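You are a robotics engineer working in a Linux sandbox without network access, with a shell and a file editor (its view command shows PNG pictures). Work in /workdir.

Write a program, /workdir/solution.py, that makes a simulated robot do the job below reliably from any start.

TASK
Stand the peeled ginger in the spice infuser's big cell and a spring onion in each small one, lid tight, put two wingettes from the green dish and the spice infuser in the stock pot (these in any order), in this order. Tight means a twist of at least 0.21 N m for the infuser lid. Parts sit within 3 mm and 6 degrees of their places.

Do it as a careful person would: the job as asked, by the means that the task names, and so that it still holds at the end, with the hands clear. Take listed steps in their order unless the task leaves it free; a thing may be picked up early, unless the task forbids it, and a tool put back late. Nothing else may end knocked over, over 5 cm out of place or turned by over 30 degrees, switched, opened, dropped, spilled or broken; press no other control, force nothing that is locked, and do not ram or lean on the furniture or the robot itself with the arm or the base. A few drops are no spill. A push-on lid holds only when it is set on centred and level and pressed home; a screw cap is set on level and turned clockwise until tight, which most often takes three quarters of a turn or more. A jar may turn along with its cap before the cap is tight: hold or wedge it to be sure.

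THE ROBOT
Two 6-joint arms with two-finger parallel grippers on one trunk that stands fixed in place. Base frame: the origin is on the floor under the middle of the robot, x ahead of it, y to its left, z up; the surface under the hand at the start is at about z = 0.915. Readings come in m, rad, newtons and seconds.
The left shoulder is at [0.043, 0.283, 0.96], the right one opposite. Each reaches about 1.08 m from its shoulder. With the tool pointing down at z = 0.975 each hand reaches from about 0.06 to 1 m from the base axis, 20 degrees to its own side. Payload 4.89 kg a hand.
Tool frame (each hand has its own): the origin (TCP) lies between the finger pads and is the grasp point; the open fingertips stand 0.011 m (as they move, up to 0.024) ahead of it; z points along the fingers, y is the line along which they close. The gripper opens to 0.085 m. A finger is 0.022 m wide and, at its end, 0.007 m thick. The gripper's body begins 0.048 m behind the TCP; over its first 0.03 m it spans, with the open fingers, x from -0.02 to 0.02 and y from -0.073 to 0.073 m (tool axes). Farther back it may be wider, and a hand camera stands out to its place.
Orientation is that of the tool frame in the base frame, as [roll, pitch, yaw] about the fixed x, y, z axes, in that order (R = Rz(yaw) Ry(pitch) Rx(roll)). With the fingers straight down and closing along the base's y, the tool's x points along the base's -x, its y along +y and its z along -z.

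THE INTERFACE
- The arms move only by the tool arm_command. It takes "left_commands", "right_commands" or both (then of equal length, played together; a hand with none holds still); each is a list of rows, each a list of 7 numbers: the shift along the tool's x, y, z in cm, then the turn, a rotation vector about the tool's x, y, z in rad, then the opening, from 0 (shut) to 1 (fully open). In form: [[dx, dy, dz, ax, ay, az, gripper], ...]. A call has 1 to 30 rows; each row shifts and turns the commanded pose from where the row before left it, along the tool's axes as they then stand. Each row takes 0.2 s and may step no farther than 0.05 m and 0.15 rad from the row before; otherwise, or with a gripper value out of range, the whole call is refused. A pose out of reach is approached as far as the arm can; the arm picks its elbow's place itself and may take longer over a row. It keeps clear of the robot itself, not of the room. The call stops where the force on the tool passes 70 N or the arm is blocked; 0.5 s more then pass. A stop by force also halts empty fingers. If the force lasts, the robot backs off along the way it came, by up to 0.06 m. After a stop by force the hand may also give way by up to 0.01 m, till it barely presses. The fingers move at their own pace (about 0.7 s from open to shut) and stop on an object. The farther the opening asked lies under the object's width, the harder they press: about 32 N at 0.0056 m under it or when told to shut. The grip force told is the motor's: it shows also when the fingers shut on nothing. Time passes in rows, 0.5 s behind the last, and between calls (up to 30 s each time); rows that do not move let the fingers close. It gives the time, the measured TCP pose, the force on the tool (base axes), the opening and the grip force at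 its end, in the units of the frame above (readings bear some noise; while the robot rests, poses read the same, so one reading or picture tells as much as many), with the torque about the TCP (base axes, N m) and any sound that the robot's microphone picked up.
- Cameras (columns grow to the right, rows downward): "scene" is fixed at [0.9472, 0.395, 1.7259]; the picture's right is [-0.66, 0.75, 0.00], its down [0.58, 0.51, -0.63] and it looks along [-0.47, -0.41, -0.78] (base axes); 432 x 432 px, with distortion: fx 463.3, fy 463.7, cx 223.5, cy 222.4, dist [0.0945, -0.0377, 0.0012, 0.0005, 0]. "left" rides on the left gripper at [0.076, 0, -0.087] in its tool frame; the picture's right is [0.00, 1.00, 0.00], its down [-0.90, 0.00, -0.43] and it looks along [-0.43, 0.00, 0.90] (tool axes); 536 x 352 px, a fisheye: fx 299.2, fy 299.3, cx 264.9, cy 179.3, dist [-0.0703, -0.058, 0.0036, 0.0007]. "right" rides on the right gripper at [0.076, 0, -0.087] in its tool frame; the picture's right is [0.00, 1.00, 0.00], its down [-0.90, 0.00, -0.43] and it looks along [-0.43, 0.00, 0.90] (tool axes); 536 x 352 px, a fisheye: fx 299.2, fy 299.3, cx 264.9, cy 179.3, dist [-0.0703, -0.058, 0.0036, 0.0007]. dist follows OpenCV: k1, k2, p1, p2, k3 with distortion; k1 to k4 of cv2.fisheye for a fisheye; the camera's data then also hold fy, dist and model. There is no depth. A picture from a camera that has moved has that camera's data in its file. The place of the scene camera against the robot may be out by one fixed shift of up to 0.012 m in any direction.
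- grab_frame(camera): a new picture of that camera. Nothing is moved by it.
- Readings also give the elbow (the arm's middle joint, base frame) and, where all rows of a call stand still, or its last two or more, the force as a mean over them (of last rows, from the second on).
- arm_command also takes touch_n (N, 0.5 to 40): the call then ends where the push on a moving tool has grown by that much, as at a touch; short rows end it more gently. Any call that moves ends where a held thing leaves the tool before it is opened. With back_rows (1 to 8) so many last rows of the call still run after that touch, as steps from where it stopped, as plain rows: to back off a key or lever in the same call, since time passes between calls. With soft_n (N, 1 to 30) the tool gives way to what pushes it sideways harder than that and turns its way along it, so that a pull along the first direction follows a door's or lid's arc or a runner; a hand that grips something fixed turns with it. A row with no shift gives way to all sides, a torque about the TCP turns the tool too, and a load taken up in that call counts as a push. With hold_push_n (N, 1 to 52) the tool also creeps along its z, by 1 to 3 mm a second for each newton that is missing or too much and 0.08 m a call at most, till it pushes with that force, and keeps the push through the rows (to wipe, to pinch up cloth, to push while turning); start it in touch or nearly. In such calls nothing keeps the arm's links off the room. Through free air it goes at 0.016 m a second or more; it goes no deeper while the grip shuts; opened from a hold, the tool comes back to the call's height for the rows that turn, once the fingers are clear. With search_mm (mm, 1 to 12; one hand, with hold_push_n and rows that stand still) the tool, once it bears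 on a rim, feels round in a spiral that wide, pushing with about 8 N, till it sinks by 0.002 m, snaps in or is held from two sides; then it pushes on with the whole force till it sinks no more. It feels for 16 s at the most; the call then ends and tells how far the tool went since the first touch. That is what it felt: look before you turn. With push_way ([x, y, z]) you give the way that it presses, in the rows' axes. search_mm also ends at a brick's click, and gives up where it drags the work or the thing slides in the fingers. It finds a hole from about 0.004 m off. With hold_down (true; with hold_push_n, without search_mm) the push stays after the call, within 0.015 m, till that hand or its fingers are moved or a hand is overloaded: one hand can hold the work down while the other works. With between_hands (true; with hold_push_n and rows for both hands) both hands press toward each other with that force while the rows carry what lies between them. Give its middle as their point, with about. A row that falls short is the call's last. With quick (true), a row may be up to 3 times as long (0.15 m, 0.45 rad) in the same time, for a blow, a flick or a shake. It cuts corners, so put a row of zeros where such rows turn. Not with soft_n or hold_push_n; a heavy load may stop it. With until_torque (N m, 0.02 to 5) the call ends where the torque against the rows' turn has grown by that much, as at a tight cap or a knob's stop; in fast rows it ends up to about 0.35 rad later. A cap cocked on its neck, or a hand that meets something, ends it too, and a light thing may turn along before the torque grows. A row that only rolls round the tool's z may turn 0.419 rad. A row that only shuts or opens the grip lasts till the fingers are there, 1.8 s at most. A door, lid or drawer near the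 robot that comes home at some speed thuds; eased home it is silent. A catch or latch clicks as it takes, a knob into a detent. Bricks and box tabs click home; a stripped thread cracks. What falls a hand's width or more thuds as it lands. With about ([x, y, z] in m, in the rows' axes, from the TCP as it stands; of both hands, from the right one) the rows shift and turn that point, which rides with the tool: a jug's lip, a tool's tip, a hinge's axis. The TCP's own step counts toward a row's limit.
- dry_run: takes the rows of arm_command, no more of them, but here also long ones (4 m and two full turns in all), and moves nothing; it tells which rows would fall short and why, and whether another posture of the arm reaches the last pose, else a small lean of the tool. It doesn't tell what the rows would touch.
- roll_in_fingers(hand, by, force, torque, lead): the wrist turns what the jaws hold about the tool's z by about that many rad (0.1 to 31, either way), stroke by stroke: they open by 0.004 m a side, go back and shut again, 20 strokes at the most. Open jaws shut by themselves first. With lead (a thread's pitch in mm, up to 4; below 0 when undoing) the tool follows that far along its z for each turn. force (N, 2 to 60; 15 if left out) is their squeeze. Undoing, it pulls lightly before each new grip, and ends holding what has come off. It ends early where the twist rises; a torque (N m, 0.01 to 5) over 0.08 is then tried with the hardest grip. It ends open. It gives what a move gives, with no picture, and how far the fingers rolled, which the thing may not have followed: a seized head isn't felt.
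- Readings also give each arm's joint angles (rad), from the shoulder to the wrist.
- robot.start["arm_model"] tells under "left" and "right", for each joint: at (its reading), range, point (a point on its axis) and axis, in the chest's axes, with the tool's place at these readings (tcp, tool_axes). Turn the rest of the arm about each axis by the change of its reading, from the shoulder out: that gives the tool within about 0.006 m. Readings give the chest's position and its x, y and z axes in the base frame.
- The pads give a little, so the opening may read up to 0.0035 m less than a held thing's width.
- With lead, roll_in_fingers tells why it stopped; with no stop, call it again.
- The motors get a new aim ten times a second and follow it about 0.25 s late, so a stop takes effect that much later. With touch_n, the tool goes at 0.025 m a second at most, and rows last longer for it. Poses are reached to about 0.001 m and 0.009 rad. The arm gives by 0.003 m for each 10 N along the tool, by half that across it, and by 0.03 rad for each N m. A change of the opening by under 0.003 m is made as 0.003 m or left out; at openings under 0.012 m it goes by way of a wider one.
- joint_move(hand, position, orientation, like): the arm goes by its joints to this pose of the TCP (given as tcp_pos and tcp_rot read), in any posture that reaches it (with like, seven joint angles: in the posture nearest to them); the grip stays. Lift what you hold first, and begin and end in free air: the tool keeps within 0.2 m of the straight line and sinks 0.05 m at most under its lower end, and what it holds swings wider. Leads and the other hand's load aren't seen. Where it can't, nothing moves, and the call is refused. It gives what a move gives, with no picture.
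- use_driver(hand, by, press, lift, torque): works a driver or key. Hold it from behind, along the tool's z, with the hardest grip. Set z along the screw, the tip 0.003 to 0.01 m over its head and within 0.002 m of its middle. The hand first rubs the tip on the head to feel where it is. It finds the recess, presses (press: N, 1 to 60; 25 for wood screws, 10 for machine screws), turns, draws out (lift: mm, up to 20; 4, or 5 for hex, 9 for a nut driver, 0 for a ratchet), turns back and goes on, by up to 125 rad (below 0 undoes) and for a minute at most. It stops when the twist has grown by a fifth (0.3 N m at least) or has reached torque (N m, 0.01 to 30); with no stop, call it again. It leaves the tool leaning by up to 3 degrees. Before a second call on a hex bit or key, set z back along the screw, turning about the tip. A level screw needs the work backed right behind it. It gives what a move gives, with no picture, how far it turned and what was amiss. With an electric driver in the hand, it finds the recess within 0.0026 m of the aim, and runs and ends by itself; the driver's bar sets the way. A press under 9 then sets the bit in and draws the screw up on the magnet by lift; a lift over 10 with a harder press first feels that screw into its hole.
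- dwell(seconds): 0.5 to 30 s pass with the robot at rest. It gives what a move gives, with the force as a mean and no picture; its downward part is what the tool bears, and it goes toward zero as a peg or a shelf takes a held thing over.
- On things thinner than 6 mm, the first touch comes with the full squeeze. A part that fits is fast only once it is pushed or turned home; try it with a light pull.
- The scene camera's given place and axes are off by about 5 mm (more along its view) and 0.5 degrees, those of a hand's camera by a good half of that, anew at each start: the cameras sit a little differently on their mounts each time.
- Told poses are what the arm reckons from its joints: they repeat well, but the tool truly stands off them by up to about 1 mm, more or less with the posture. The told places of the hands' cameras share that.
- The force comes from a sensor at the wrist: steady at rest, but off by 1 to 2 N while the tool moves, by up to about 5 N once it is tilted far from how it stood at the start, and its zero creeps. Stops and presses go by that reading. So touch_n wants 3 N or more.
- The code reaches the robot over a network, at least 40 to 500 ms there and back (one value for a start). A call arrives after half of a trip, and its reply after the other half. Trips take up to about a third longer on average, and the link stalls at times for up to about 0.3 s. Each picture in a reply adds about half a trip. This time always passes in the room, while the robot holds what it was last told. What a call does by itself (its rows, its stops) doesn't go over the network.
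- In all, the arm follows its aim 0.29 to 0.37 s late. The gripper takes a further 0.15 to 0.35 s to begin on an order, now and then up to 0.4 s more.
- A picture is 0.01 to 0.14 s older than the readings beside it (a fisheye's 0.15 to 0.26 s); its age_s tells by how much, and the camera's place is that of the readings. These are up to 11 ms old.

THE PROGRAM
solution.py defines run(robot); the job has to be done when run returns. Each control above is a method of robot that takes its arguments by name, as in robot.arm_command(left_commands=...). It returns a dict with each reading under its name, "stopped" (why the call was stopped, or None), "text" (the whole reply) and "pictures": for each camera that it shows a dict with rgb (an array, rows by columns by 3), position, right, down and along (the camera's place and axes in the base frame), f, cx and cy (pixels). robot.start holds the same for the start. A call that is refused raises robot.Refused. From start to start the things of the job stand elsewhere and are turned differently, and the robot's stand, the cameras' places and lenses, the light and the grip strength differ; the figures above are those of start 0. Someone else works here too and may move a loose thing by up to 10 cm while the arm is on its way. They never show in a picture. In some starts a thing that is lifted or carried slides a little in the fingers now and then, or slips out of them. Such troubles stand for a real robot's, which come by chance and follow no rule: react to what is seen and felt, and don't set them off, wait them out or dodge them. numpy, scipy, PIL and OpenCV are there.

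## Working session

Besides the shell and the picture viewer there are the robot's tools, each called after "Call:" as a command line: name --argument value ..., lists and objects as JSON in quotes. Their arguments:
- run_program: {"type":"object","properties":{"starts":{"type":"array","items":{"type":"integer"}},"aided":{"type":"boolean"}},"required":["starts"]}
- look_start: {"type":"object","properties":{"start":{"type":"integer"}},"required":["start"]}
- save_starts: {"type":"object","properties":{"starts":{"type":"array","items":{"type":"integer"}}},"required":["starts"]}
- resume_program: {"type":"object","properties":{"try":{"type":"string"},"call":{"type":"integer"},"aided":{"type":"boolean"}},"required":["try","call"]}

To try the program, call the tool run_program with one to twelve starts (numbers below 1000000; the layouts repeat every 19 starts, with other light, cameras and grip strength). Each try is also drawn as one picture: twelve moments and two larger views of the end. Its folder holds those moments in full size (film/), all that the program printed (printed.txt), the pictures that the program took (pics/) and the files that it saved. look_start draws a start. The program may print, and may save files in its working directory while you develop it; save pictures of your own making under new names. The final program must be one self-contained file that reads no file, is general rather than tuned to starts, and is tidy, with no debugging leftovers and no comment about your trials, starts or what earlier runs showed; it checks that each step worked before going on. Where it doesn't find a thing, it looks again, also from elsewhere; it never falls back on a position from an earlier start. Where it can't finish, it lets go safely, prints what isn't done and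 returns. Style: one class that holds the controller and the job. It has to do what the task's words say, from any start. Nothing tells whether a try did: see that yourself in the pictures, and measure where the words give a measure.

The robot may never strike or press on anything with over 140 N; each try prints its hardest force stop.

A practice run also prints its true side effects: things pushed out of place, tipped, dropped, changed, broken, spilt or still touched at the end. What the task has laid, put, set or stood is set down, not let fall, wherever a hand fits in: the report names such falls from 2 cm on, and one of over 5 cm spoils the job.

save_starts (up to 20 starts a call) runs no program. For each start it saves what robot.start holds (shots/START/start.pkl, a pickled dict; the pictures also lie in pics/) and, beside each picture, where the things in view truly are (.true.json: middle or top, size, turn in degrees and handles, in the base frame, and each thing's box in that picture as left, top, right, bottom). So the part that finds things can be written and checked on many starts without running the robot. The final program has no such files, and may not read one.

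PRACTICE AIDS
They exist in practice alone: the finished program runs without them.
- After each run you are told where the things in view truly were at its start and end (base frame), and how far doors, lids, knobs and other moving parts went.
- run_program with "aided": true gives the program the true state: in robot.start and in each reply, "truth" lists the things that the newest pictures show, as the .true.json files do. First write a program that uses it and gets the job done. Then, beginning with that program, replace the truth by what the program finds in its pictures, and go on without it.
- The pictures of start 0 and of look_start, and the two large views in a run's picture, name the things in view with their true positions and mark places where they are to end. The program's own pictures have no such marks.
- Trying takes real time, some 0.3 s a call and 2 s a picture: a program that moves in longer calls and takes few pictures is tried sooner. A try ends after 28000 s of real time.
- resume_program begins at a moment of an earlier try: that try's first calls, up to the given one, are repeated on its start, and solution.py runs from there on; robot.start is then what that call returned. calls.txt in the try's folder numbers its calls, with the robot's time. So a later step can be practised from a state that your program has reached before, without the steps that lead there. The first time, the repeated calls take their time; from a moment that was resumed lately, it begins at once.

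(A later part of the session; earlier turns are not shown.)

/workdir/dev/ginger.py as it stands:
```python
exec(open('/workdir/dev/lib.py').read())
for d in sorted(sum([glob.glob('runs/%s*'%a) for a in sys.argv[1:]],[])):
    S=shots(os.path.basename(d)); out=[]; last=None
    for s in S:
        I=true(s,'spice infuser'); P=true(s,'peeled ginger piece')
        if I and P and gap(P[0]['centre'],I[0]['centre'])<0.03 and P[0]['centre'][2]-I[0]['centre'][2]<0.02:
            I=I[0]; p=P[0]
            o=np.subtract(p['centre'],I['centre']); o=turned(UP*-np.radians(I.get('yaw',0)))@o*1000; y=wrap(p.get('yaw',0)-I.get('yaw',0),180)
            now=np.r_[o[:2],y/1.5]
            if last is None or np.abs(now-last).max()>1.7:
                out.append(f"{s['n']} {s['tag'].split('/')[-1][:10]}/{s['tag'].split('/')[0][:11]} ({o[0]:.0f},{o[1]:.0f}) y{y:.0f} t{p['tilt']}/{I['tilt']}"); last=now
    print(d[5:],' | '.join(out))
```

Call:
run_program --starts '[152,155,158,159,161,162,163,164,165,167,168,170]' --aided true

```text
start 152: the program ran to its end; ended at 665 s after 247 calls; force stops 0; side effects: none; picture: runs/031_start152/film.png
truly, at the start (base frame, m): spice infuser middle [0.407, 0.123, 0.945], turned -98.0 degrees; peeled ginger piece middle [0.6, 0.155, 0.947], turned 0.0 degrees; spring onion piece middle [0.522, 0.157, 0.947], turned -90.0 degrees; spring onion piece middle [0.522, 0.107, 0.947], turned -90.0 degrees; spring onion piece middle [0.586, 0.103, 0.947], turned -90.0 degrees; infuser lid middle [0.56, 0.228, 0.937], turned -90.0 degrees; wingette middle [0.742, 0.218, 0.931], turned -86.0 degrees; stock pot top [0.68, -0.217, 0.92], turned -90.0 degrees; wingette middle [0.678, 0.218, 0.931], turned -94.0 degrees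; stock pot middle [0.68, -0.217, 1.003], turned -90.0 degrees; chicken wing middle [0.633, -0.254, 0.94]; trivet middle [0.62, 0.39, 0.924], turned -90.0 degrees; small white board middle [0.56, 0.175, 0.919], turned -90.0 degrees; chicken wing middle [0.739, -0.211, 0.936]; salt canister lid middle [0.789, 0.077, 1.06], turned -28.0 degrees; green dish middle [0.71, 0.218, 0.921], turned -90.0 degrees
truly, at the end (base frame, m): infuser lid middle [0.607, -0.198, 0.985], turned 142.0 degrees; stock pot top [0.68, -0.217, 0.92], turned -90.0 degrees; wingette middle [0.698, -0.208, 0.949], turned 121.0 degrees; trivet middle [0.62, 0.39, 0.924], turned -90.0 degrees; chicken wing middle [0.578, -0.582, 0.937]; chicken wing middle [0.636, -0.478, 0.938]; foam meat tray middle [0.623, -0.531, 0.938], turned -97.0 degrees; soaked meat pad middle [0.622, -0.533, 0.922], its own corners [[0.566, -0.391, 0.921], [0.529, -0.647, 0.921], [0.669, -0.67, 0.928], [0.708, -0.418, 0.925]], 100% lying open; chicken wing middle [0.632, -0.256, 0.94]; small white board middle [0.56, 0.175, 0.919], turned -90.0 degrees; top pantry drawers pan drawer middle [0.447, -0.43, 0.782], slid to 0.0 (shut 0.0, open 0.475); chicken wing middle [0.692, -0.494, 0.943]; stock pot middle [0.68, -0.217, 1.003], turned -90.0 degrees; chicken wing middle [0.655, -0.587, 0.938]; pot holder middle [0.623, 0.618, 0.918], its own corners [[0.534, 0.711, 0.919], [0.529, 0.534, 0.918], [0.706, 0.527, 0.919], [0.712, 0.704, 0.918]], 100% lying open
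truly, parts that move: left rear knob turns from 180 (shut) to 0 (open) degrees: 180 at the start, 180 to 180 on the way, 180 at the end; left front knob turns from 180 (shut) to 0 (open) degrees: 180 at the start, 180 to 180 on the way, 180 at the end; top pantry drawers pan drawer slides from 0 (shut) to 475 (open) mm: 0 at the start, 0 to 0 on the way, 0 at the end
Done.

start 155: the program ran to its end; ended at 534 s after 232 calls; force stops 0; side effects: none; picture: runs/031_start155/film.png
truly, at the start (base frame, m): spice infuser middle [0.683, 0.103, 0.945], turned 92.0 degrees; peeled ginger piece middle [0.571, 0.193, 0.947], turned -4.0 degrees; spring onion piece middle [0.494, 0.2, 0.947], turned -94.0 degrees; spring onion piece middle [0.49, 0.15, 0.947], turned -94.0 degrees; spring onion piece middle [0.554, 0.142, 0.947], turned -94.0 degrees; infuser lid middle [0.536, 0.268, 0.937], turned -94.0 degrees; wingette middle [0.665, 0.262, 0.931], turned -95.0 degrees; stock pot top [0.68, -0.167, 0.92], turned -90.0 degrees; wingette middle [0.729, 0.261, 0.931], turned -87.0 degrees; small white board middle [0.533, 0.216, 0.919], turned -94.0 degrees; trivet middle [0.62, 0.44, 0.924], turned -90.0 degrees; green dish middle [0.697, 0.261, 0.921], turned -91.0 degrees; stock pot middle [0.68, -0.167, 1.003], turned -90.0 degrees; chicken wing middle [0.633, -0.204, 0.94]; salt canister lid middle [0.789, 0.127, 1.06], turned -28.0 degrees; red salt canister middle [0.789, 0.127, 0.989], turned -28.0 degrees
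truly, at the end (base frame, m): infuser lid middle [0.608, -0.15, 0.985], turned 136.0 degrees; wingette middle [0.69, -0.149, 0.949], turned -178.0 degrees; chicken wing middle [0.578, -0.532, 0.937]; small white board middle [0.533, 0.216, 0.919], turned -94.0 degrees; trivet middle [0.62, 0.44, 0.924], turned -90.0 degrees; chicken wing middle [0.636, -0.428, 0.938]; foam meat tray middle [0.623, -0.481, 0.938], turned -97.0 degrees; soaked meat pad middle [0.622, -0.483, 0.922], its own corners [[0.566, -0.341, 0.921], [0.529, -0.597, 0.921], [0.669, -0.62, 0.928], [0.708, -0.368, 0.925]], 100% lying open; top pantry drawers pan drawer middle [0.447, -0.38, 0.782], slid to 0.0 (shut 0.0, open 0.475); chicken wing middle [0.655, -0.537, 0.938]; chicken wing middle [0.692, -0.444, 0.943]; stock pot middle [0.68, -0.167, 1.003], turned -90.0 degrees; green dish middle [0.704, 0.26, 0.921], turned -91.0 degrees; pot holder middle [0.623, 0.668, 0.918], its own corners [[0.534, 0.761, 0.919], [0.529, 0.584, 0.918], [0.706, 0.577, 0.919], [0.712, 0.754, 0.918]], 100% lying open
truly, parts that move: top pantry drawers pan drawer slides from 0 (shut) to 475 (open) mm: 0 at the start, 0 to 0 on the way, 0 at the end; left rear knob turns from 180 (shut) to 0 (open) degrees: 180 at the start, 180 to 180 on the way, 180 at the end
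Done.

start 158: the program ran to its end; ended at 639 s after 252 calls; force stops 0; side effects: none; picture: runs/031_start158/film.png
truly, at the start (base frame, m): spice infuser middle [0.68, 0.006, 0.945], turned 79.0 degrees; peeled ginger piece middle [0.75, 0.155, 0.947], turned 0.0 degrees; spring onion piece middle [0.672, 0.157, 0.947], turned -90.0 degrees; spring onion piece middle [0.672, 0.107, 0.947], turned -90.0 degrees; spring onion piece middle [0.736, 0.103, 0.947], turned -90.0 degrees; infuser lid middle [0.736, 0.241, 0.937], turned 138.0 degrees; wingette middle [0.903, 0.219, 0.931], turned -82.0 degrees; stock pot top [0.83, -0.217, 0.92], turned -90.0 degrees; wingette middle [0.839, 0.214, 0.931], turned -90.0 degrees
truly, at the end (base frame, m): infuser lid middle [0.877, -0.158, 0.985], turned 38.0 degrees; wingette middle [0.812, -0.215, 0.95], turned 95.0 degrees; top pantry drawers pan drawer middle [0.597, -0.43, 0.782], slid to 0.0 (shut 0.0, open 0.475)
truly, parts that move: top pantry drawers pan drawer slides from 0 (shut) to 475 (open) mm: 0 at the start, 0 to 0 on the way, 0 at the end; top left drawers drawer slides from 0 (shut) to 475 (open) mm: 0 at the start, 0 to 0 on the way, 0 at the end; left rear knob turns from 180 (shut) to 0 (open) degrees: 180 at the start, 180 to 180 on the way, 180 at the end; left front knob turns from 180 (shut) to 0 (open) degrees: 180 at the start, 180 to 180 on the way, 180 at the end
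Done.

start 159: the program ran to its end; ended at 603 s after 247 calls; force stops 0; side effects: none; picture: runs/031_start159/film.png
truly, at the start (base frame, m): spice infuser middle [0.523, 0.104, 0.945], turned 140.0 degrees; peeled ginger piece middle [0.7, 0.205, 0.947], turned 0.0 degrees; spring onion piece middle [0.622, 0.207, 0.947], turned -90.0 degrees; spring onion piece middle [0.622, 0.157, 0.947], turned -90.0 degrees; spring onion piece middle [0.686, 0.153, 0.947], turned -90.0 degrees; infuser lid middle [0.608, 0.3, 0.935], turned 161.0 degrees; wingette middle [0.851, 0.265, 0.931], turned -87.0 degrees; wingette middle [0.787, 0.267, 0.931], turned -95.0 degrees; small white board middle [0.66, 0.225, 0.919], turned -90.0 degrees; trivet middle [0.72, 0.44, 0.924], turned -90.0 degrees
truly, at the end (base frame, m): wingette middle [0.77, -0.182, 0.944], turned 75.0 degrees; chicken wing middle [0.678, -0.532, 0.937]; small white board middle [0.66, 0.225, 0.919], turned -90.0 degrees; top pantry drawers pan drawer middle [0.547, -0.38, 0.782], slid to 0.0 (shut 0.0, open 0.475); trivet middle [0.72, 0.44, 0.924], turned -90.0 degrees; foam meat tray middle [0.723, -0.481, 0.938], turned -97.0 degrees; chicken wing middle [0.736, -0.428, 0.938]; soaked meat pad middle [0.722, -0.483, 0.922], its own corners [[0.666, -0.341, 0.921], [0.629, -0.597, 0.921], [0.769, -0.62, 0.928], [0.808, -0.368, 0.925]], 100% lying open
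truly, parts that move: top pantry drawers pan drawer slides from 0 (shut) to 475 (open) mm: 0 at the start, 0 to 0 on the way, 0 at the end; left rear knob turns from 180 (shut) to 0 (open) degrees: 180 at the start, 180 to 180 on the way, 180 at the end; left front knob turns from 180 (shut) to 0 (open) degrees: 180 at the start, 180 to 180 on the way, 180 at the end
Done.

start 161: the program ran to its end; ended at 700 s after 262 calls; force stops 0; side effects: none; picture: runs/031_start161/film.png
truly, at the start (base frame, m): spice infuser middle [0.621, 0.072, 0.945], turned -108.0 degrees; peeled ginger piece middle [0.8, 0.155, 0.947], turned 0.0 degrees; spring onion piece middle [0.722, 0.157, 0.947], turned -90.0 degrees; spring onion piece middle [0.722, 0.107, 0.947], turned -90.0 degrees; spring onion piece middle [0.786, 0.103, 0.947], turned -90.0 degrees; infuser lid middle [0.714, 0.24, 0.937], turned -155.0 degrees; wingette middle [0.942, 0.218, 0.931], turned -86.0 degrees; wingette middle [0.878, 0.218, 0.931], turned -94.0 degrees; chicken wing middle [0.828, -0.25, 0.94]; stock pot middle [0.874, -0.212, 1.003], turned -88.0 degrees
truly, at the end (base frame, m): wingette middle [0.858, -0.195, 0.95], turned 17.0 degrees
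truly, parts that move: left rear knob turns from 180 (shut) to 0 (open) degrees: 180 at the start, 180 to 180 on the way, 180 at the end; left front knob turns from 180 (shut) to 0 (open) degrees: 180 at the start, 180 to 180 on the way, 180 at the end
Trouble: stopped in row 21 (left hand): the held thing left the tool; the commanded pose is now the measured one.
Done.

start 162: the program ran to its end; ended at 595 s after 238 calls; force stops 0; side effects: none; picture: runs/031_start162/film.png
truly, at the start (base frame, m): spice infuser middle [0.601, 0.028, 0.945], turned 167.0 degrees; peeled ginger piece middle [0.637, 0.208, 0.947], turned 1.0 degrees; spring onion piece middle [0.559, 0.209, 0.947], turned -89.0 degrees; spring onion piece middle [0.56, 0.159, 0.947], turned -89.0 degrees; spring onion piece middle [0.624, 0.156, 0.947], turned -89.0 degrees; infuser lid middle [0.599, 0.291, 0.937], turned -22.0 degrees; wingette middle [0.794, 0.263, 0.931], turned -88.0 degrees; wingette middle [0.73, 0.265, 0.931], turned -96.0 degrees; small white board middle [0.597, 0.227, 0.919], turned -89.0 degrees; trivet middle [0.67, 0.44, 0.924], turned -90.0 degrees; chicken wing middle [0.683, -0.204, 0.94]; stock pot middle [0.73, -0.167, 1.003], turned -90.0 degrees; green dish middle [0.762, 0.264, 0.921], turned -92.0 degrees; salt canister lid middle [0.839, 0.127, 1.06], turned -28.0 degrees; red salt canister middle [0.839, 0.127, 0.989], turned -28.0 degrees
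truly, at the end (base frame, m): infuser lid middle [0.66, -0.148, 0.985], turned -129.0 degrees; wingette middle [0.742, -0.16, 0.952], turned -160.0 degrees; chicken wing middle [0.628, -0.532, 0.937]; small white board middle [0.597, 0.227, 0.919], turned -89.0 degrees; trivet middle [0.67, 0.44, 0.924], turned -90.0 degrees; chicken wing middle [0.686, -0.428, 0.938]; foam meat tray middle [0.673, -0.481, 0.938], turned -97.0 degrees; soaked meat pad middle [0.672, -0.483, 0.922], its own corners [[0.616, -0.341, 0.921], [0.579, -0.597, 0.921], [0.719, -0.62, 0.928], [0.758, -0.368, 0.925]], 100% lying open; top pantry drawers pan drawer middle [0.497, -0.38, 0.782], slid to 0.0 (shut 0.0, open 0.475); chicken wing middle [0.705, -0.537, 0.938]; chicken wing middle [0.683, -0.206, 0.94]; chicken wing middle [0.742, -0.444, 0.943]
truly, parts that move: left front knob turns from 180 (shut) to 0 (open) degrees: 180 at the start, 180 to 180 on the way, 180 at the end; left rear knob turns from 180 (shut) to 0 (open) degrees: 180 at the start, 180 to 180 on the way, 180 at the end; top pantry drawers pan drawer slides from 0 (shut) to 475 (open) mm: 0 at the start, 0 to 0 on the way, 0 at the end
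Done.

start 163: the program ran to its end; ended at 592 s after 252 calls; force stops 0; side effects: none; picture: runs/031_start163/film.png
truly, at the start (base frame, m): spice infuser middle [0.697, 0.106, 0.945], turned -54.0 degrees; peeled ginger piece middle [0.8, 0.255, 0.947], turned 0.0 degrees; spring onion piece middle [0.722, 0.257, 0.947], turned -90.0 degrees; spring onion piece middle [0.722, 0.207, 0.947], turned -90.0 degrees; spring onion piece middle [0.786, 0.203, 0.947], turned -90.0 degrees; infuser lid middle [0.706, 0.329, 0.937], turned -36.0 degrees; wingette middle [0.883, 0.315, 0.931], turned -92.0 degrees; wingette middle [0.947, 0.317, 0.931], turned -84.0 degrees
truly, at the end (base frame, m): infuser lid middle [0.882, -0.109, 0.985], turned -138.0 degrees; wingette middle [0.865, -0.179, 0.935], turned 69.0 degrees
truly, parts that move: top pantry drawers pan drawer slides from 0 (shut) to 475 (open) mm: 0 at the start, 0 to 0 on the way, 0 at the end
Done.

start 164: the program ran to its end; ended at 572 s after 235 calls; force stops 0; side effects: none; picture: runs/031_start164/film.png
truly, at the start (base frame, m): spice infuser middle [0.63, 0.045, 0.945], turned 166.0 degrees; peeled ginger piece middle [0.8, 0.155, 0.947], turned 0.0 degrees; spring onion piece middle [0.722, 0.157, 0.947], turned -90.0 degrees; spring onion piece middle [0.722, 0.107, 0.947], turned -90.0 degrees; spring onion piece middle [0.786, 0.103, 0.947], turned -90.0 degrees; infuser lid middle [0.76, 0.228, 0.937], turned -90.0 degrees; wingette middle [0.948, 0.213, 0.931], turned -87.0 degrees; wingette middle [0.884, 0.214, 0.931], turned -95.0 degrees; small white board middle [0.76, 0.175, 0.919], turned -90.0 degrees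; chicken wing middle [0.829, -0.242, 0.94]; stock pot middle [0.876, -0.205, 1.003], turned -90.0 degrees; trivet middle [0.82, 0.39, 0.924], turned -90.0 degrees
truly, at the end (base frame, m): wingette middle [0.857, -0.196, 0.948], turned 26.0 degrees
truly, parts that move: left rear knob turns from 180 (shut) to 0 (open) degrees: 180 at the start, 180 to 180 on the way, 180 at the end; left front knob turns from 180 (shut) to 0 (open) degrees: 180 at the start, 180 to 180 on the way, 180 at the end
Done.

start 165: the program ran to its end; ended at 583 s after 246 calls; force stops 0; side effects: none; picture: runs/031_start165/film.png
truly, at the start (base frame, m): spice infuser middle [0.835, -0.042, 0.945], turned 12.0 degrees; peeled ginger piece middle [0.734, 0.104, 0.947], turned -2.0 degrees; spring onion piece middle [0.657, 0.108, 0.947], turned -92.0 degrees; spring onion piece middle [0.655, 0.059, 0.947], turned -92.0 degrees; spring onion piece middle [0.719, 0.052, 0.947], turned -92.0 degrees; infuser lid middle [0.666, 0.199, 0.937], turned 99.0 degrees; wingette middle [0.823, 0.164, 0.931], turned -95.0 degrees; wingette middle [0.887, 0.163, 0.931], turned -87.0 degrees; small white board middle [0.695, 0.125, 0.919], turned -92.0 degrees; trivet middle [0.77, 0.34, 0.924], turned -90.0 degrees
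truly, at the end (base frame, m): infuser lid middle [0.756, -0.246, 0.985], turned -19.0 degrees; wingette middle [0.841, -0.257, 0.953], turned -160.0 degrees
truly, parts that move: top left drawers drawer slides from 0 (shut) to 475 (open) mm: 0 at the start, 0 to 0 on the way, 0 at the end; left rear knob turns from 180 (shut) to 0 (open) degrees: 180 at the start, 180 to 180 on the way, 180 at the end
Done.

start 167: the program ran to its end; ended at 624 s after 261 calls; force stops 0; side effects: none; picture: runs/031_start167/film.png
truly, at the start (base frame, m): spice infuser middle [0.526, 0.03, 0.945], turned -27.0 degrees; peeled ginger piece middle [0.6, 0.155, 0.947], turned 0.0 degrees; spring onion piece middle [0.522, 0.157, 0.947], turned -90.0 degrees; spring onion piece middle [0.522, 0.107, 0.947], turned -90.0 degrees; spring onion piece middle [0.586, 0.103, 0.947], turned -90.0 degrees; infuser lid middle [0.501, 0.243, 0.936], turned 72.0 degrees; wingette middle [0.678, 0.218, 0.931], turned -94.0 degrees; wingette middle [0.742, 0.218, 0.931], turned -86.0 degrees; stock pot middle [0.68, -0.217, 1.003], turned -90.0 degrees; chicken wing middle [0.633, -0.254, 0.94]; small white board middle [0.56, 0.175, 0.919], turned -90.0 degrees; chicken wing middle [0.739, -0.211, 0.936]; salt canister lid middle [0.789, 0.077, 1.06], turned -28.0 degrees; red salt canister middle [0.789, 0.077, 0.989], turned -28.0 degrees; trivet middle [0.62, 0.39, 0.924], turned -90.0 degrees
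truly, at the end (base frame, m): infuser lid middle [0.608, -0.2, 0.985], turned -56.0 degrees; wingette middle [0.7, -0.206, 0.953], turned -143.0 degrees; trivet middle [0.62, 0.39, 0.924], turned -90.0 degrees; chicken wing middle [0.578, -0.582, 0.937]; chicken wing middle [0.636, -0.478, 0.938]; foam meat tray middle [0.623, -0.531, 0.938], turned -97.0 degrees; soaked meat pad middle [0.622, -0.533, 0.922], its own corners [[0.566, -0.391, 0.921], [0.529, -0.647, 0.921], [0.669, -0.67, 0.928], [0.708, -0.418, 0.925]], 100% lying open; chicken wing middle [0.634, -0.257, 0.94]; small white board middle [0.56, 0.174, 0.919], turned -90.0 degrees; top pantry drawers pan drawer middle [0.447, -0.43, 0.782], slid to 0.0 (shut 0.0, open 0.475); chicken wing middle [0.692, -0.494, 0.943]; stock pot middle [0.68, -0.217, 1.003], turned -90.0 degrees; chicken wing middle [0.655, -0.587, 0.938]; pot holder middle [0.623, 0.618, 0.918], its own corners [[0.534, 0.711, 0.919], [0.529, 0.534, 0.918], [0.706, 0.527, 0.919], [0.712, 0.704, 0.918]], 100% lying open
truly, parts that move: left front knob turns from 180 (shut) to 0 (open) degrees: 180 at the start, 180 to 180 on the way, 180 at the end; left rear knob turns from 180 (shut) to 0 (open) degrees: 180 at the start, 180 to 180 on the way, 180 at the end; top pantry drawers pan drawer slides from 0 (shut) to 475 (open) mm: 0 at the start, 0 to 0 on the way, 0 at the end
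Trouble: stopped in row 30 (left hand): the held thing left the tool; the commanded pose is now the measured one.
Trouble: stopped in row 13 (left hand): the held thing left the tool; the commanded pose is now the measured one.
Done.

start 168: the program ran to its end; ended at 570 s after 238 calls; force stops 0; side effects: none; picture: runs/031_start168/film.png
truly, at the start (base frame, m): spice infuser middle [0.607, 0.064, 0.945], turned 111.0 degrees; peeled ginger piece middle [0.8, 0.105, 0.947], turned 0.0 degrees; spring onion piece middle [0.722, 0.107, 0.947], turned -90.0 degrees; spring onion piece middle [0.722, 0.057, 0.947], turned -90.0 degrees; spring onion piece middle [0.786, 0.053, 0.947], turned -90.0 degrees; infuser lid middle [0.76, 0.178, 0.937], turned -90.0 degrees; wingette middle [0.942, 0.168, 0.931], turned -86.0 degrees; stock pot top [0.88, -0.267, 0.92], turned -90.0 degrees; wingette middle [0.878, 0.168, 0.931], turned -94.0 degrees; small white board middle [0.76, 0.125, 0.919], turned -90.0 degrees; trivet middle [0.82, 0.34, 0.924], turned -90.0 degrees
truly, at the end (base frame, m): infuser lid middle [0.93, -0.212, 0.985], turned -179.0 degrees; stock pot top [0.88, -0.267, 0.92], turned -90.0 degrees; wingette middle [0.875, -0.268, 0.953], turned 81.0 degrees
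truly, parts that move: left rear knob turns from 180 (shut) to 0 (open) degrees: 180 at the start, 180 to 180 on the way, 180 at the end; left front knob turns from 180 (shut) to 0 (open) degrees: 180 at the start, 180 to 180 on the way, 180 at the end
Done.

start 170: the program ran to its end; ended at 575 s after 235 calls; force stops 0; side effects: none; picture: runs/031_start170/film.png
truly, at the start (base frame, m): spice infuser middle [0.596, 0.068, 0.945], turned 152.0 degrees; peeled ginger piece middle [0.7, 0.205, 0.947], turned 0.0 degrees; spring onion piece middle [0.622, 0.207, 0.947], turned -90.0 degrees; spring onion piece middle [0.622, 0.157, 0.947], turned -90.0 degrees; spring onion piece middle [0.686, 0.153, 0.947], turned -90.0 degrees; infuser lid middle [0.66, 0.278, 0.937], turned -90.0 degrees; wingette middle [0.796, 0.266, 0.931], turned -91.0 degrees; wingette middle [0.86, 0.269, 0.931], turned -83.0 degrees; small white board middle [0.66, 0.225, 0.919], turned -90.0 degrees; trivet middle [0.72, 0.44, 0.924], turned -90.0 degrees
truly, at the end (base frame, m): infuser lid middle [0.706, -0.149, 0.985], turned 163.0 degrees; wingette middle [0.781, -0.16, 0.953], turned -159.0 degrees; chicken wing middle [0.678, -0.532, 0.937]; top pantry drawers pan drawer middle [0.547, -0.38, 0.782], slid to 0.0 (shut 0.0, open 0.475); small white board middle [0.66, 0.225, 0.919], turned -90.0 degrees; trivet middle [0.72, 0.44, 0.924], turned -90.0 degrees; foam meat tray middle [0.723, -0.481, 0.938], turned -97.0 degrees; chicken wing middle [0.736, -0.428, 0.938]; soaked meat pad middle [0.722, -0.483, 0.922], its own corners [[0.666, -0.341, 0.921], [0.629, -0.597, 0.921], [0.769, -0.62, 0.928], [0.808, -0.368, 0.925]], 100%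 lying open
truly, parts that move: top pantry drawers pan drawer slides from 0 (shut) to 475 (open) mm: 0 at the start, 0 to 0 on the way, 0 at the end; left rear knob turns from 180 (shut) to 0 (open) degrees: 180 at the start, 180 to 180 on the way, 180 at the end
Done.
```

```bash
cd /workdir && python3 dev/ginger.py 031 | head -20; for r in runs/031_*; do echo $r $(grep -h "bears a twist" $r/log.txt) $(grep -h GINGER $r/log.txt | tail -1); done; cat dev/rect_pot.py; cat dev/lib.py
```

```text
031_start152 68 fill_infus/view_infuse (-11,-1) y-3 t0/0 | 121 fill_infus/view_infuse (-11,0) y1 t0/0 | 159 tighten/view_closed (-11,-2) y2 t0/0 | 180 stow_infus/put_in_pot (-10,-0) y2 t0/0
031_start155 68 fill_infus/view_infuse (-11,0) y-1 t0/0
031_start158 69 fill_infus/view_infuse (-12,0) y-2 t0/0
031_start159 72 fill_infus/view_infuse (-12,-1) y-1 t0/0
031_start161 68 fill_infus/view_infuse (-13,1) y-1 t0/0
031_start162 68 fill_infus/view_infuse (-12,0) y-1 t0/0
031_start163 68 fill_infus/view_infuse (-11,-1) y-1 t0/0
031_start164 68 fill_infus/view_infuse (-13,-0) y-1 t0/0
031_start165 69 fill_infus/view_infuse (-13,0) y1 t0/0
031_start167 67 free_hands/trace (-11,-0) y-3 t0/0
031_start168 69 fill_infus/view_infuse (-10,1) y-1 t0/0 | 211 stow_winge/view_pot (-10,-1) y-1 t0/0
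031_start170 68 fill_infus/view_infuse (-12,-0) y-2 t0/0
runs/031_start152 The lid bears a twist of 0.37 N m. GINGER 178 [-10. -0. -1. 2. 0. 0.] [0.628, -0.204, 1.142]
runs/031_start155 The lid bears a twist of 0.35 N m. GINGER 64 [-11. 0. -2. -1. 0. 0.] [0.354, 0.0, 0.945]
runs/031_start158 The lid bears a twist of 0.35 N m. GINGER 65 [-12. 0. -2. -2. 0. 0.] [0.521, 0.0, 0.945]
runs/031_start159 The lid bears a twist of 0.38 N m. GINGER 68 [-12. -1. -2. -1. 0. 0.] [0.466, 0.0, 0.945]
runs/031_start161 The lid bears a twist of 0.36 N m. GINGER 64 [-13. 1. -2. -1. 0. 0.] [0.562, 0.0, 0.945]
runs/031_start162 The lid bears a twist of 0.37 N m. GINGER 64 [-12. 0. -2. -1. 0. 0.] [0.416, 0.001, 0.945]
runs/031_start163 The lid bears a twist of 0.38 N m. GINGER 64 [-11. -1. -2. -1. 0. 0.] [0.568, 0.0, 0.945]
runs/031_start164 The lid bears a twist of 0.36 N m. GINGER 64 [-13. -0. -2. -1. 0. 0.] [0.568, -0.001, 0.945]
runs/031_start165 The lid bears a twist of 0.37 N m. GINGER 184 [-13. 0. -1. 1. 0. 0.] [0.756, -0.246, 0.95]
runs/031_start167 The lid bears a twist of 0.38 N m. GINGER 62 [-11. -0. -2. -3. 0. 0.] [0.369, 0.0, 0.945]
runs/031_start168 The lid bears a twist of 0.38 N m. GINGER 208 [-10. -1. -1. -1. 0. 0.] [0.93, -0.212, 0.95]
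runs/031_start170 The lid bears a twist of 0.36 N m. GINGER 153 [-10. 0. -1. -2. 0. 0.] [0.468, 0.0, 0.945]
exec(open('/workdir/dev/lib.py').read())
ims=[];L=[]
for a in sys.argv[3:]:
    run,ks=a.split(':'); S=[s for s in shots(run) if s['tag'].startswith('view_pot')]
    for k in ks.split(','):
        s=S[int(k.rstrip('h'))]; v=V(s); p=np.array(true(s,'stock pot')[0]['centre'])
        g=grid(p,0.945,0.125,0.0006); px=project(v,g).astype(np.float32)
        im=cv2.remap(rgb(s),px[...,0],px[...,1],cv2.INTER_CUBIC)
        if 'h' in k: im=np.uint8(255*heap_in_pot(v,Record(xy=p[:2]))(g[...,:2]))
        ims.append(im[::-1,::-1].copy()); L.append(run[-7:]+' '+k)
sheet('/tmp/s.png',ims,int(sys.argv[1]),float(sys.argv[2]),L)
import pickle, sys, glob, os
import numpy as np, cv2
np.set_printoptions(precision=4, suppress=True, linewidth=200, legacy='1.25')
src = ''.join(open(f'/workdir/dev/{p}').read() for p in ('p1_head.py', 'p2_vision.py', 'p3_job.py'))
exec(compile(src, 'sol', 'exec'), globals())
def shots(run): return pickle.load(open(f'/workdir/runs/{run}/shots.pkl', 'rb'))
def shot(run, n): return next(s for s in shots(run) if s['n'] == n)
def V(s): return make_view(s['pic'], Record(mount=s['mount'], cast=s['cast']), s['tool'] and Record(**s['tool']))
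def rgb(s): return np.asarray(s['pic']['rgb'], np.uint8).copy()
def sheet(out, ims, cols, scale=1.0, labels=None):
    ims = [cv2.resize(i, None, fx=scale, fy=scale, interpolation=cv2.INTER_AREA if scale < 1 else cv2.INTER_CUBIC) for i in ims]
    h = max(i.shape[0] for i in ims); w = max(i.shape[1] for i in ims); rows = -(-len(ims) // cols)
    S = np.zeros((rows * h, cols * w, 3), np.uint8)
    for k, i in enumerate(ims):
        if i.ndim == 2: i = np.dstack([i] * 3)
        i = np.ascontiguousarray(i)
        if labels: cv2.putText(i, str(labels[k]), (3, 14), 0, 0.45, (255, 255, 0), 1)
        S[k // cols * h:k // cols * h + i.shape[0], k % cols * w:k % cols * w + i.shape[1]] = i
    cv2.imwrite(out, S[..., ::-1])
def true(s, name): return [t for t in s['truth'] or [] if t['name'] == name and 'centre' in t]
```

```bash
cd /workdir && for r in 161 167; do echo == $r; grep -n -A14 -B6 "^Trouble" runs/031_start$r/log.txt | cut -c1-230 | head -60; done
```

```text
== 161
39-[71 166s]   choose plan_grasp left (array([0.7216, 0.1085, 0.981 ]), (1.4443947851731969, array([0., 0.])), 'cost', 0.05, 'gap', 0.0311) 0.0s
40-[74 171s]   spot onion (array([0.7211, 0.1085]), 'yaw', 42, 'tilt', 0.0, {'misfit': 0.0005}, 'err [-0.9  1.5] true z 0.947 yaw -90.0 tilt 0')
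41-[74 171s]   choose plan_grasp left (array([0.7211, 0.1085, 0.981 ]), (1.5221435462696071, array([0., 0.])), 'cost', 0.01, 'gap', 0.0313) 0.0s
42-[75 179s]      left ['move', 'lower'] 22 {'touch_n': 4} off [-0.3 -0.3  0.9] z 0.9819 F [0.3, 0.0, 0.0] Mz 0.01 w 0.0375 0.1 
43-[76 182s]      left ['move', 'set_fingers'] 1 {} off [-0.3 -0.3 -0.4] z 0.9808 F [0.0, -0.1, -0.3] Mz 0.0 w 0.0132 12.1 
44-[77 187s]      left ['move', 'go'] 25 {} off [28.5 35.3  0.4] z 1.0442 F [0.2, 0.0, -0.3] Mz 0.0 w 0.0084 0.0  row 21 (left hand): the held thing left the tool; the commanded 
45:Trouble: stopped in row 21 (left hand): the held thing left the tool; the commanded pose is now the measured one.
46-[78 188s]      left ['move', 'set_fingers'] 1 {} off [ 0.3  0.  -0.2] z 1.044 F [0.7, -0.1, -0.6] Mz 0.01 w 0.0243 0.1 
47-[79 190s]      left ['move', 'rise'] 1 {} off [0.2 0.2 0.1] z 1.0501 F [0.1, -0.1, -0.5] Mz -0.01 w 0.0243 0.1 
48-[82 194s]   spot onion (array([0.6338, 0.0039]), 'yaw', 11, 'tilt', 0.0, {'misfit': 0.0005}, 'err [-0.2 -0.1] true z 0.939 yaw 180.0 tilt 0')
49-[86 204s]   spot infuser (array([0.561 , 0.0011]), 'yaw', 0, 'tilt', 0.0, {'rim': 0.9864, 'dividers': 0.8641}, 'err [-1.   1.1] true z 0.945 yaw 0.0 tilt 0')
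50-        cells [(1.1, -2, 0.78), None, None, None]
51-[86 204s]   choose plan_grasp left (array([0.6338, 0.0039, 0.973 ]), (0.19803934711026835, array([0., 0.])), 'cost', 0.01, 'gap', 0.0338) 0.0s
52-[89 210s]   spot onion (array([0.6344, 0.0038]), 'yaw', -78, 'tilt', 0.0, {'misfit': 0.0004}, 'err [ 0.4 -0.2] true z 0.939 yaw 180.0 tilt 0')
53-[89 210s]   choose plan_grasp left (array([0.6344, 0.0038, 0.973 ]), (0.21571604138048217, array([0., 0.])), 'cost', 0.0, 'gap', 0.034) 0.0s
54-[90 216s]      left ['move', 'lower'] 21 {'touch_n': 4} off [-0.9  0.4 -0.5] z 0.9725 F [0.2, -0.3, -0.4] Mz 0.0 w 0.0367 0.0 
55-[91 218s]      left ['move', 'set_fingers'] 1 {} off [-0.5  0.4 -1.2] z 0.9717 F [-0.1, -0.3, -0.1] Mz 0.0 w 0.0127 11.3 
56-[94 224s]   spot infuser (array([0.5608, 0.0005]), 'yaw', 0, 'tilt', 0.0, {'rim': 0.9913, 'dividers': 0.8979}, 'err [-1.2  0.5] true z 0.945 yaw 0.0 tilt 0')
57-[94 224s]   seat foot [ 0.5  0.  56.7]
58-[96 234s]      left ['move', 'seat'] 32 {'touch_n': 3} off [ 0.7 -0.1 -0.4] z 0.9996 F [-0.4, 0.2, 0.4] Mz 0.01 w 0.0127 11.7  row 2 (left hand): the force on the tool changed by as much as w
59-[97 235s]      left ['move', 'set_fingers'] 1 {} off [ 0.6 -0.1  0. ] z 0.9996 F [0.2, 0.0, 0.0] Mz 0.01 w 0.0251 0.1 
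== 167
26-[57 114s]      left ['move', 'lower'] 22 {'touch_n': 4} off [-0.2  0.1 -0.1] z 0.9809 F [0.5, -0.1, 1.1] Mz 0.01 w 0.0405 0.0 
27-[58 116s]      left ['move', 'set_fingers'] 1 {} off [-0.3  0.1  0. ] z 0.981 F [0.4, -0.2, 1.4] Mz 0.02 w 0.016 14.7 
28-[61 122s]   spot infuser (array([ 0.3687, -0.0006]), 'yaw', -1, 'tilt', 0.0, {'rim': 0.9772, 'dividers': 0.9336}, 'err [-0.3 -0.6] true z 0.945 yaw -1.0 tilt 0')
29-[61 122s]   seat foot [-1.25  0.   58.  ]
30-     GINGER 62 [-11.  -0.  -2.  -3.   0.   0.] [0.369, 0.0, 0.945]
31-[62 129s]      left ['move', 'seat'] 36 {'touch_n': 3} off [ 0.3 -0.5 21.2] z 1.0212 F [0.2, -0.5, 0.9] Mz 0.01 w 0.0124 0.0  row 30 (left hand): the held thing left the tool; the commanded 
32:Trouble: stopped in row 30 (left hand): the held thing left the tool; the commanded pose is now the measured one.
33-[63 131s]      left ['move', 'set_fingers'] 1 {} off [ 0.   0.  -0.1] z 1.0211 F [0.0, -0.4, 0.8] Mz 0.02 w 0.0284 0.0 
34-[67 135s]   spot ginger None
35-[71 145s]   spot infuser (array([ 0.3688, -0.0001]), 'yaw', -1, 'tilt', 0.0, {'rim': 0.9811, 'dividers': 0.8774}, 'err [-0.2 -0.1] true z 0.945 yaw -1.0 tilt 0')
36-        cells [(0.5, -3, 0.79), None, None, None]
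37-[71 145s]   choose plan_grasp left (array([0.5209, 0.1035, 0.981 ]), (-0.03600071729505825, array([0., 0.])), 'cost', 0.01, 'gap', 0.0184) 0.0s
38-[74 150s]   spot onion (array([0.5237, 0.1065]), 'yaw', 61, 'tilt', 0.0, {'misfit': 0.0007}, 'err [ 1.7 -0.5] true z 0.947 yaw -90.0 tilt 0')
39-[74 150s]   choose plan_grasp left (array([0.5237, 0.1065, 0.981 ]), (-1.0278557280100327, array([0., 0.])), 'cost', 0.13, 'gap', 0.0252) 0.0s
40-[77 155s]   spot onion (array([0.5228, 0.1041]), 'yaw', 14, 'tilt', 0.0, {'misfit': 0.0006}, 'err [ 0.8 -2.9] true z 0.947 yaw -90.0 tilt 0')
41-[77 155s]   choose plan_grasp left (array([0.5228, 0.1041, 0.981 ]), (-1.0711111312441703, array([0., 0.])), 'cost', 0.01, 'gap', 0.0274) 0.0s
42-[78 162s]      left ['move', 'lower'] 21 {'touch_n': 4} off [ 0.3 -0.4  0. ] z 0.981 F [-0.4, -0.9, 0.2] Mz 0.01 w 0.0367 0.1 
43-[79 163s]      left ['move', 'set_fingers'] 1 {} off [ 0.3 -0.3  0. ] z 0.981 F [-0.4, -1.0, 0.0] Mz 0.01 w 0.0128 13.0 
44-[82 168s]   spot infuser (array([ 0.3688, -0.0004]), 'yaw', -1, 'tilt', 0.0, {'rim': 0.9936, 'dividers': 0.8888}, 'err [-0.2 -0.4] true z 0.945 yaw -1.0 tilt 0')
45-[82 168s]   seat foot [ 3.25  0.   58.  ]
46-[84 177s]      left ['move', 'seat'] 32 {'touch_n': 3} off [-0.3  0.3  0.2] z 1.0002 F [0.0, 0.2, 0.2] Mz 0.01 w 0.0128 13.8 
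--
61-[104 217s]   choose plan_grasp left (array([0.5218, 0.1572, 0.981 ]), (0.04881738591527428, array([0., 0.])), 'cost', 0.02, 'gap', 0.0283) 0.0s
62-[107 222s]   spot onion (array([0.5237, 0.1565]), 'yaw', -80, 'tilt', 0.0, {'misfit': 0.0008}, 'err [ 1.7 -0.5] true z 0.947 yaw -90.0 tilt 0')
63-[107 222s]   choose plan_grasp left (array([0.5237, 0.1565, 0.981 ]), (0.17144842148863051, array([0., 0.])), 'cost', 0.02, 'gap', 0.0299) 0.0s
64-[108 227s]      left ['move', 'lower'] 21 {'touch_n': 4} off [-0.4  0.2 -0.7] z 0.9803 F [0.3, -0.2, 0.8] Mz -0.01 w 0.0367 0.0 
65-[109 229s]      left ['move', 'set_fingers'] 1 {} off [-0.3  0.2 -0.6] z 0.9803 F [0.0, -0.2, 0.8] Mz 0.0 w 0.0128 14.1 
66-[110 232s]      left ['move', 'go'] 13 {} off [ 1.1  0.9 -0.6] z 1.0427 F [0.7, -0.4, 0.4] Mz 0.01 w 0.0095 0.1  row 13 (left hand): the held thing left the tool; the commanded 
67:Trouble: stopped in row 13 (left hand): the held thing left the tool; the commanded pose is now the measured one.
68-[111 234s]      left ['move', 'set_fingers'] 1 {} off [-0.1  0.   0.1] z 1.0428 F [0.4, 0.0, 0.6] Mz 0.01 w 0.0257 0.0 
69-[112 235s]      left ['move', 'rise'] 1 {} off [-0.2 -0.2  0.1] z 1.0501 F [0.2, -0.4, -0.1] Mz -0.02 w 0.0257 0.0 
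70-[115 238s]   spot onion (array([0.4402, 0.0843]), 'yaw', -87, 'tilt', 0.0, {'misfit': 0.0005}, 'err [ 0.2 -0.7] true z 0.939 yaw -57.0 tilt 0')
71-[119 247s]   spot infuser (array([ 0.3691, -0.0002]), 'yaw', -1, 'tilt', 0.0, {'rim': 0.9876, 'dividers': 0.8307}, 'err [ 0.1 -0.2] true z 0.945 yaw -1.0 tilt 0')
72-        cells [(0.4, -2, 0.8), (1.0, -8, 0.58), (0.4, -10, 0.51), None]
73-[119 247s]   choose plan_grasp left (array([0.4402, 0.0843, 0.973 ]), (0.05884945742953196, array([0., 0.])), 'cost', 0.02, 'gap', 0.0511) 0.0s
74-[122 252s]   spot onion (array([0.4405, 0.084 ]), 'yaw', 34, 'tilt', 0.0, {'misfit': 0.0003}, 'err [ 0.5 -1. ] true z 0.939 yaw -57.0 tilt 0')
75-[122 252s]   choose plan_grasp left (array([0.4405, 0.084 , 0.973 ]), (0.07721340757963867, array([0., 0.])), 'cost', 0.0, 'gap', 0.0518) 0.0s
76-[123 258s]      left ['move', 'lower'] 21 {'touch_n': 4} off [ 0.4  0.1 -0.1] z 0.9729 F [0.5, -0.1, 0.4] Mz 0.0 w 0.0367 0.1 
77-[124 260s]      left ['move', 'set_fingers'] 1 {} off [0.3 0.  0. ] z 0.973 F [0.6, 0.4, 0.3] Mz 0.01 w 0.0128 12.7 
78-[127 264s]   spot infuser (array([ 0.3687, -0.0002]), 'yaw', -1, 'tilt', 0.0, {'rim': 0.9918, 'dividers': 0.8558}, 'err [-0.3 -0.2] true z 0.945 yaw -1.0 tilt 0')
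79-[127 264s]   seat foot [ 2.25  0.   58.  ]
80-[129 273s]      left ['move', 'seat'] 32 {'touch_n': 3} off [ 0.6 -0.4 -1.1] z 0.9989 F [0.1, -0.2, 0.8] Mz 0.01 w 0.0128 13.4 
81-[130 275s]      left ['move', 'set_fingers'] 1 {} off [ 0.5 -0.3 -0.9] z 0.9989 F [0.1, -0.2, 0.8] Mz 0.01 w 0.0248 0.1 
```

```bash
cd /workdir && python3 dev/rect_pot.py 4 0.8 $(for r in runs/031_*; do echo -n "$(basename $r):-1 "; done)
```

```text
(no output)
```

View /tmp/s.png

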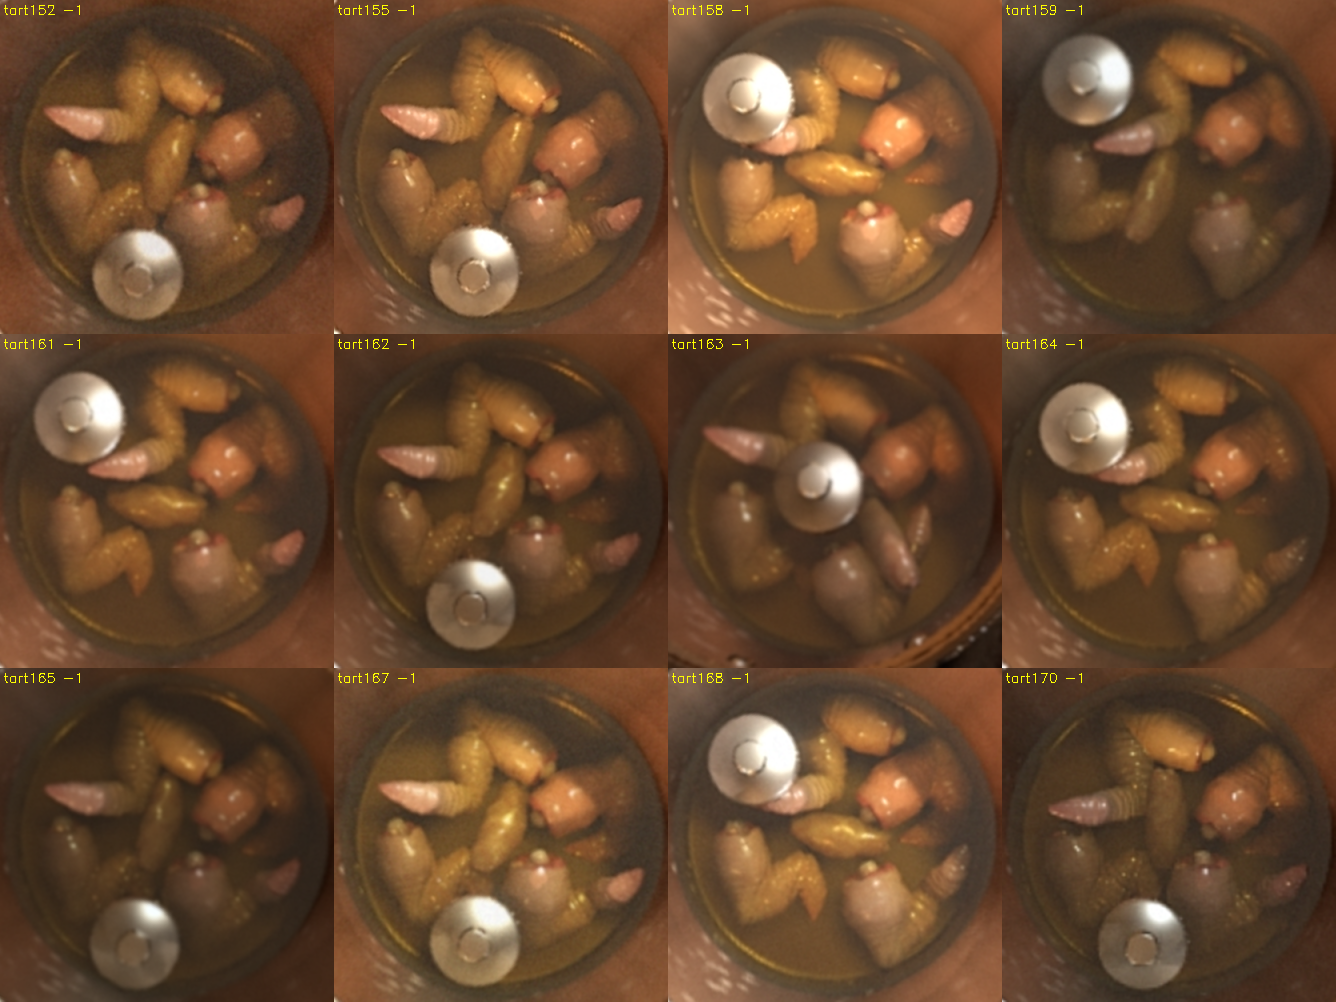

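```bash
cd /workdir && ls runs | cut -c1-3 | sort | uniq -c | tr '\n' ' '; echo; for f in runs/*/log.txt; do grep -h -E "left the tool|slipped" $f | grep -v "^Trouble: stopped" | sed "s|^|$(basename $(dirname $f)) |" | sed -E 's/off \[[^]]*\]//; s/F \[[^]]*\]//' | cut -c1-150; done | head -60
```

```text
      1 002       1 003       1 004       1 005       1 006       1 007       1 008       1 009       1 011       1 012       1 013       5 014      12 015      10 016       1 017      10 018       1 019       1 020      12 021       1 022       1 023       1 024       1 025       1 026       1 027       1 028      12 029       1 030      12 031 
016_start28 [43 102s]      left ['move', 'go'] 20 {}  z 1.0527  Mz 0.02 w 0.012 0.0  row 6 (left hand): the held thing left the tool; the commanded p
016_start28 [101 246s]      left ['move', 'go'] 22 {}  z 1.0275  Mz 0.01 w 0.0 32.1  row 6 (left hand): the held thing left the tool; the commanded p
016_start31 [93 223s]      left ['move', 'go'] 22 {}  z 1.0289  Mz -0.02 w 0.0 16.1  row 15 (left hand): the held thing left the tool; the commanded 
016_start33 [65 144s]      left ['move', 'go'] 18 {}  z 1.0652  Mz 0.0 w 0.0085 0.0  row 14 (left hand): the held thing left the tool; the commanded 
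018_start100 [103 214s]      left ['move', 'go'] 14 {}  z 1.0506  Mz -0.03 w 0.0096 0.1  row 12 (left hand): the held thing left the tool; the command
018_start104 [59 121s]      left ['move', 'go'] 21 {}  z 1.0634  Mz 0.0 w 0.0112 0.1  row 20 (left hand): the held thing left the tool; the commanded 
018_start104 [74 152s]      left ['move', 'go'] 16 {}  z 1.0461  Mz -0.01 w 0.0124 0.1  row 6 (left hand): the held thing left the tool; the commanded
018_start107 [59 123s]      left ['move', 'go'] 21 {}  z 1.0488  Mz 0.02 w 0.012 0.0  row 21 (left hand): the held thing left the tool; the commanded 
018_start109 [144 317s]      left ['move', 'go'] 21 {}  z 1.0282  Mz -0.02 w 0.0 20.5  row 21 (left hand): the held thing left the tool; the commanded
018_start97 [102 222s]      left ['move', 'go'] 12 {}  z 1.0496  Mz 0.0 w 0.0095 0.0  row 12 (left hand): the held thing left the tool; the commanded 
018_start99 [126 272s]      left ['move', 'go'] 20 {}  z 1.0279  Mz -0.03 w 0.0 19.7  row 18 (left hand): the held thing left the tool; the commanded 
020_start107 [21 173s]      left ['move', 'go'] 25 {}  z 0.9874  Mz 0.02 w 0.0252 0.1  row 8 (left hand): the held thing left the tool; the commanded 
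020_start107 [36 207s]      left ['move', 'go'] 25 {}  z 0.9875  Mz 0.06 w 0.0252 0.0  row 6 (left hand): the held thing left the tool; the commanded 
021_start114 [59 116s]      left ['move', 'go'] 22 {}  z 1.0501  Mz 0.0 w 0.0125 0.0  row 22 (left hand): the held thing left the tool; the commanded 
021_start123 [76 155s]      left ['move', 'go'] 25 {}  z 1.0434  Mz 0.0 w 0.0084 0.0  row 13 (left hand): the held thing left the tool; the commanded 
021_start123 [136 278s]      left ['move', 'go'] 27 {}  z 1.0029  Mz 0.0 w 0.0 32.5  row 26 (left hand): the held thing left the tool; the commanded 
021_start125 [73 152s]      left ['move', 'go'] 24 {}  z 1.0434  Mz -0.01 w 0.0096 0.1  row 17 (left hand): the held thing left the tool; the commande
022_start114 [39 209s]      left ['move', 'go'] 15 {}  z 1.0438  Mz 0.0 w 0.0101 0.0  row 11 (left hand): the held thing left the tool; the commanded 
026_start117 [20 309s]      right ['move', 'turn_lid_over'] 6 {}  z 1.1259  Mz -0.1 w 0.0 27.8  row 3 (right hand): the held thing left the tool; the 
026_start117 [81 459s]      right ['move', 'turn_lid_over'] 6 {}  z 1.1261  Mz -0.14 w 0.0 26.5  row 3 (right hand): the held thing left the tool; the
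026_start117 [105 519s]      right ['move', 'turn_lid_over'] 6 {}  z 1.1268  Mz -0.07 w 0.0 27.9  row 3 (right hand): the held thing left the tool; th
029_start142 [77 156s]      left ['move', 'go'] 25 {}  z 1.0431  Mz 0.01 w 0.0093 0.1  row 17 (left hand): the held thing left the tool; the commanded
029_start142 [92 185s]      left ['move', 'go'] 16 {}  z 1.0436  Mz 0.0 w 0.0093 0.0  row 13 (left hand): the held thing left the tool; the commanded 
029_start145 [74 150s]      left ['move', 'go'] 23 {}  z 1.0438  Mz 0.01 w 0.0097 0.1  row 12 (left hand): the held thing left the tool; the commanded
031_start161 [77 187s]      left ['move', 'go'] 25 {}  z 1.0442  Mz 0.0 w 0.0084 0.0  row 21 (left hand): the held thing left the tool; the commanded 
031_start167 [62 129s]      left ['move', 'seat'] 36 {'touch_n': 3}  z 1.0212  Mz 0.01 w 0.0124 0.0  row 30 (left hand): the held thing left the tool;
031_start167 [110 232s]      left ['move', 'go'] 13 {}  z 1.0427  Mz 0.01 w 0.0095 0.1  row 13 (left hand): the held thing left the tool; the commande
```

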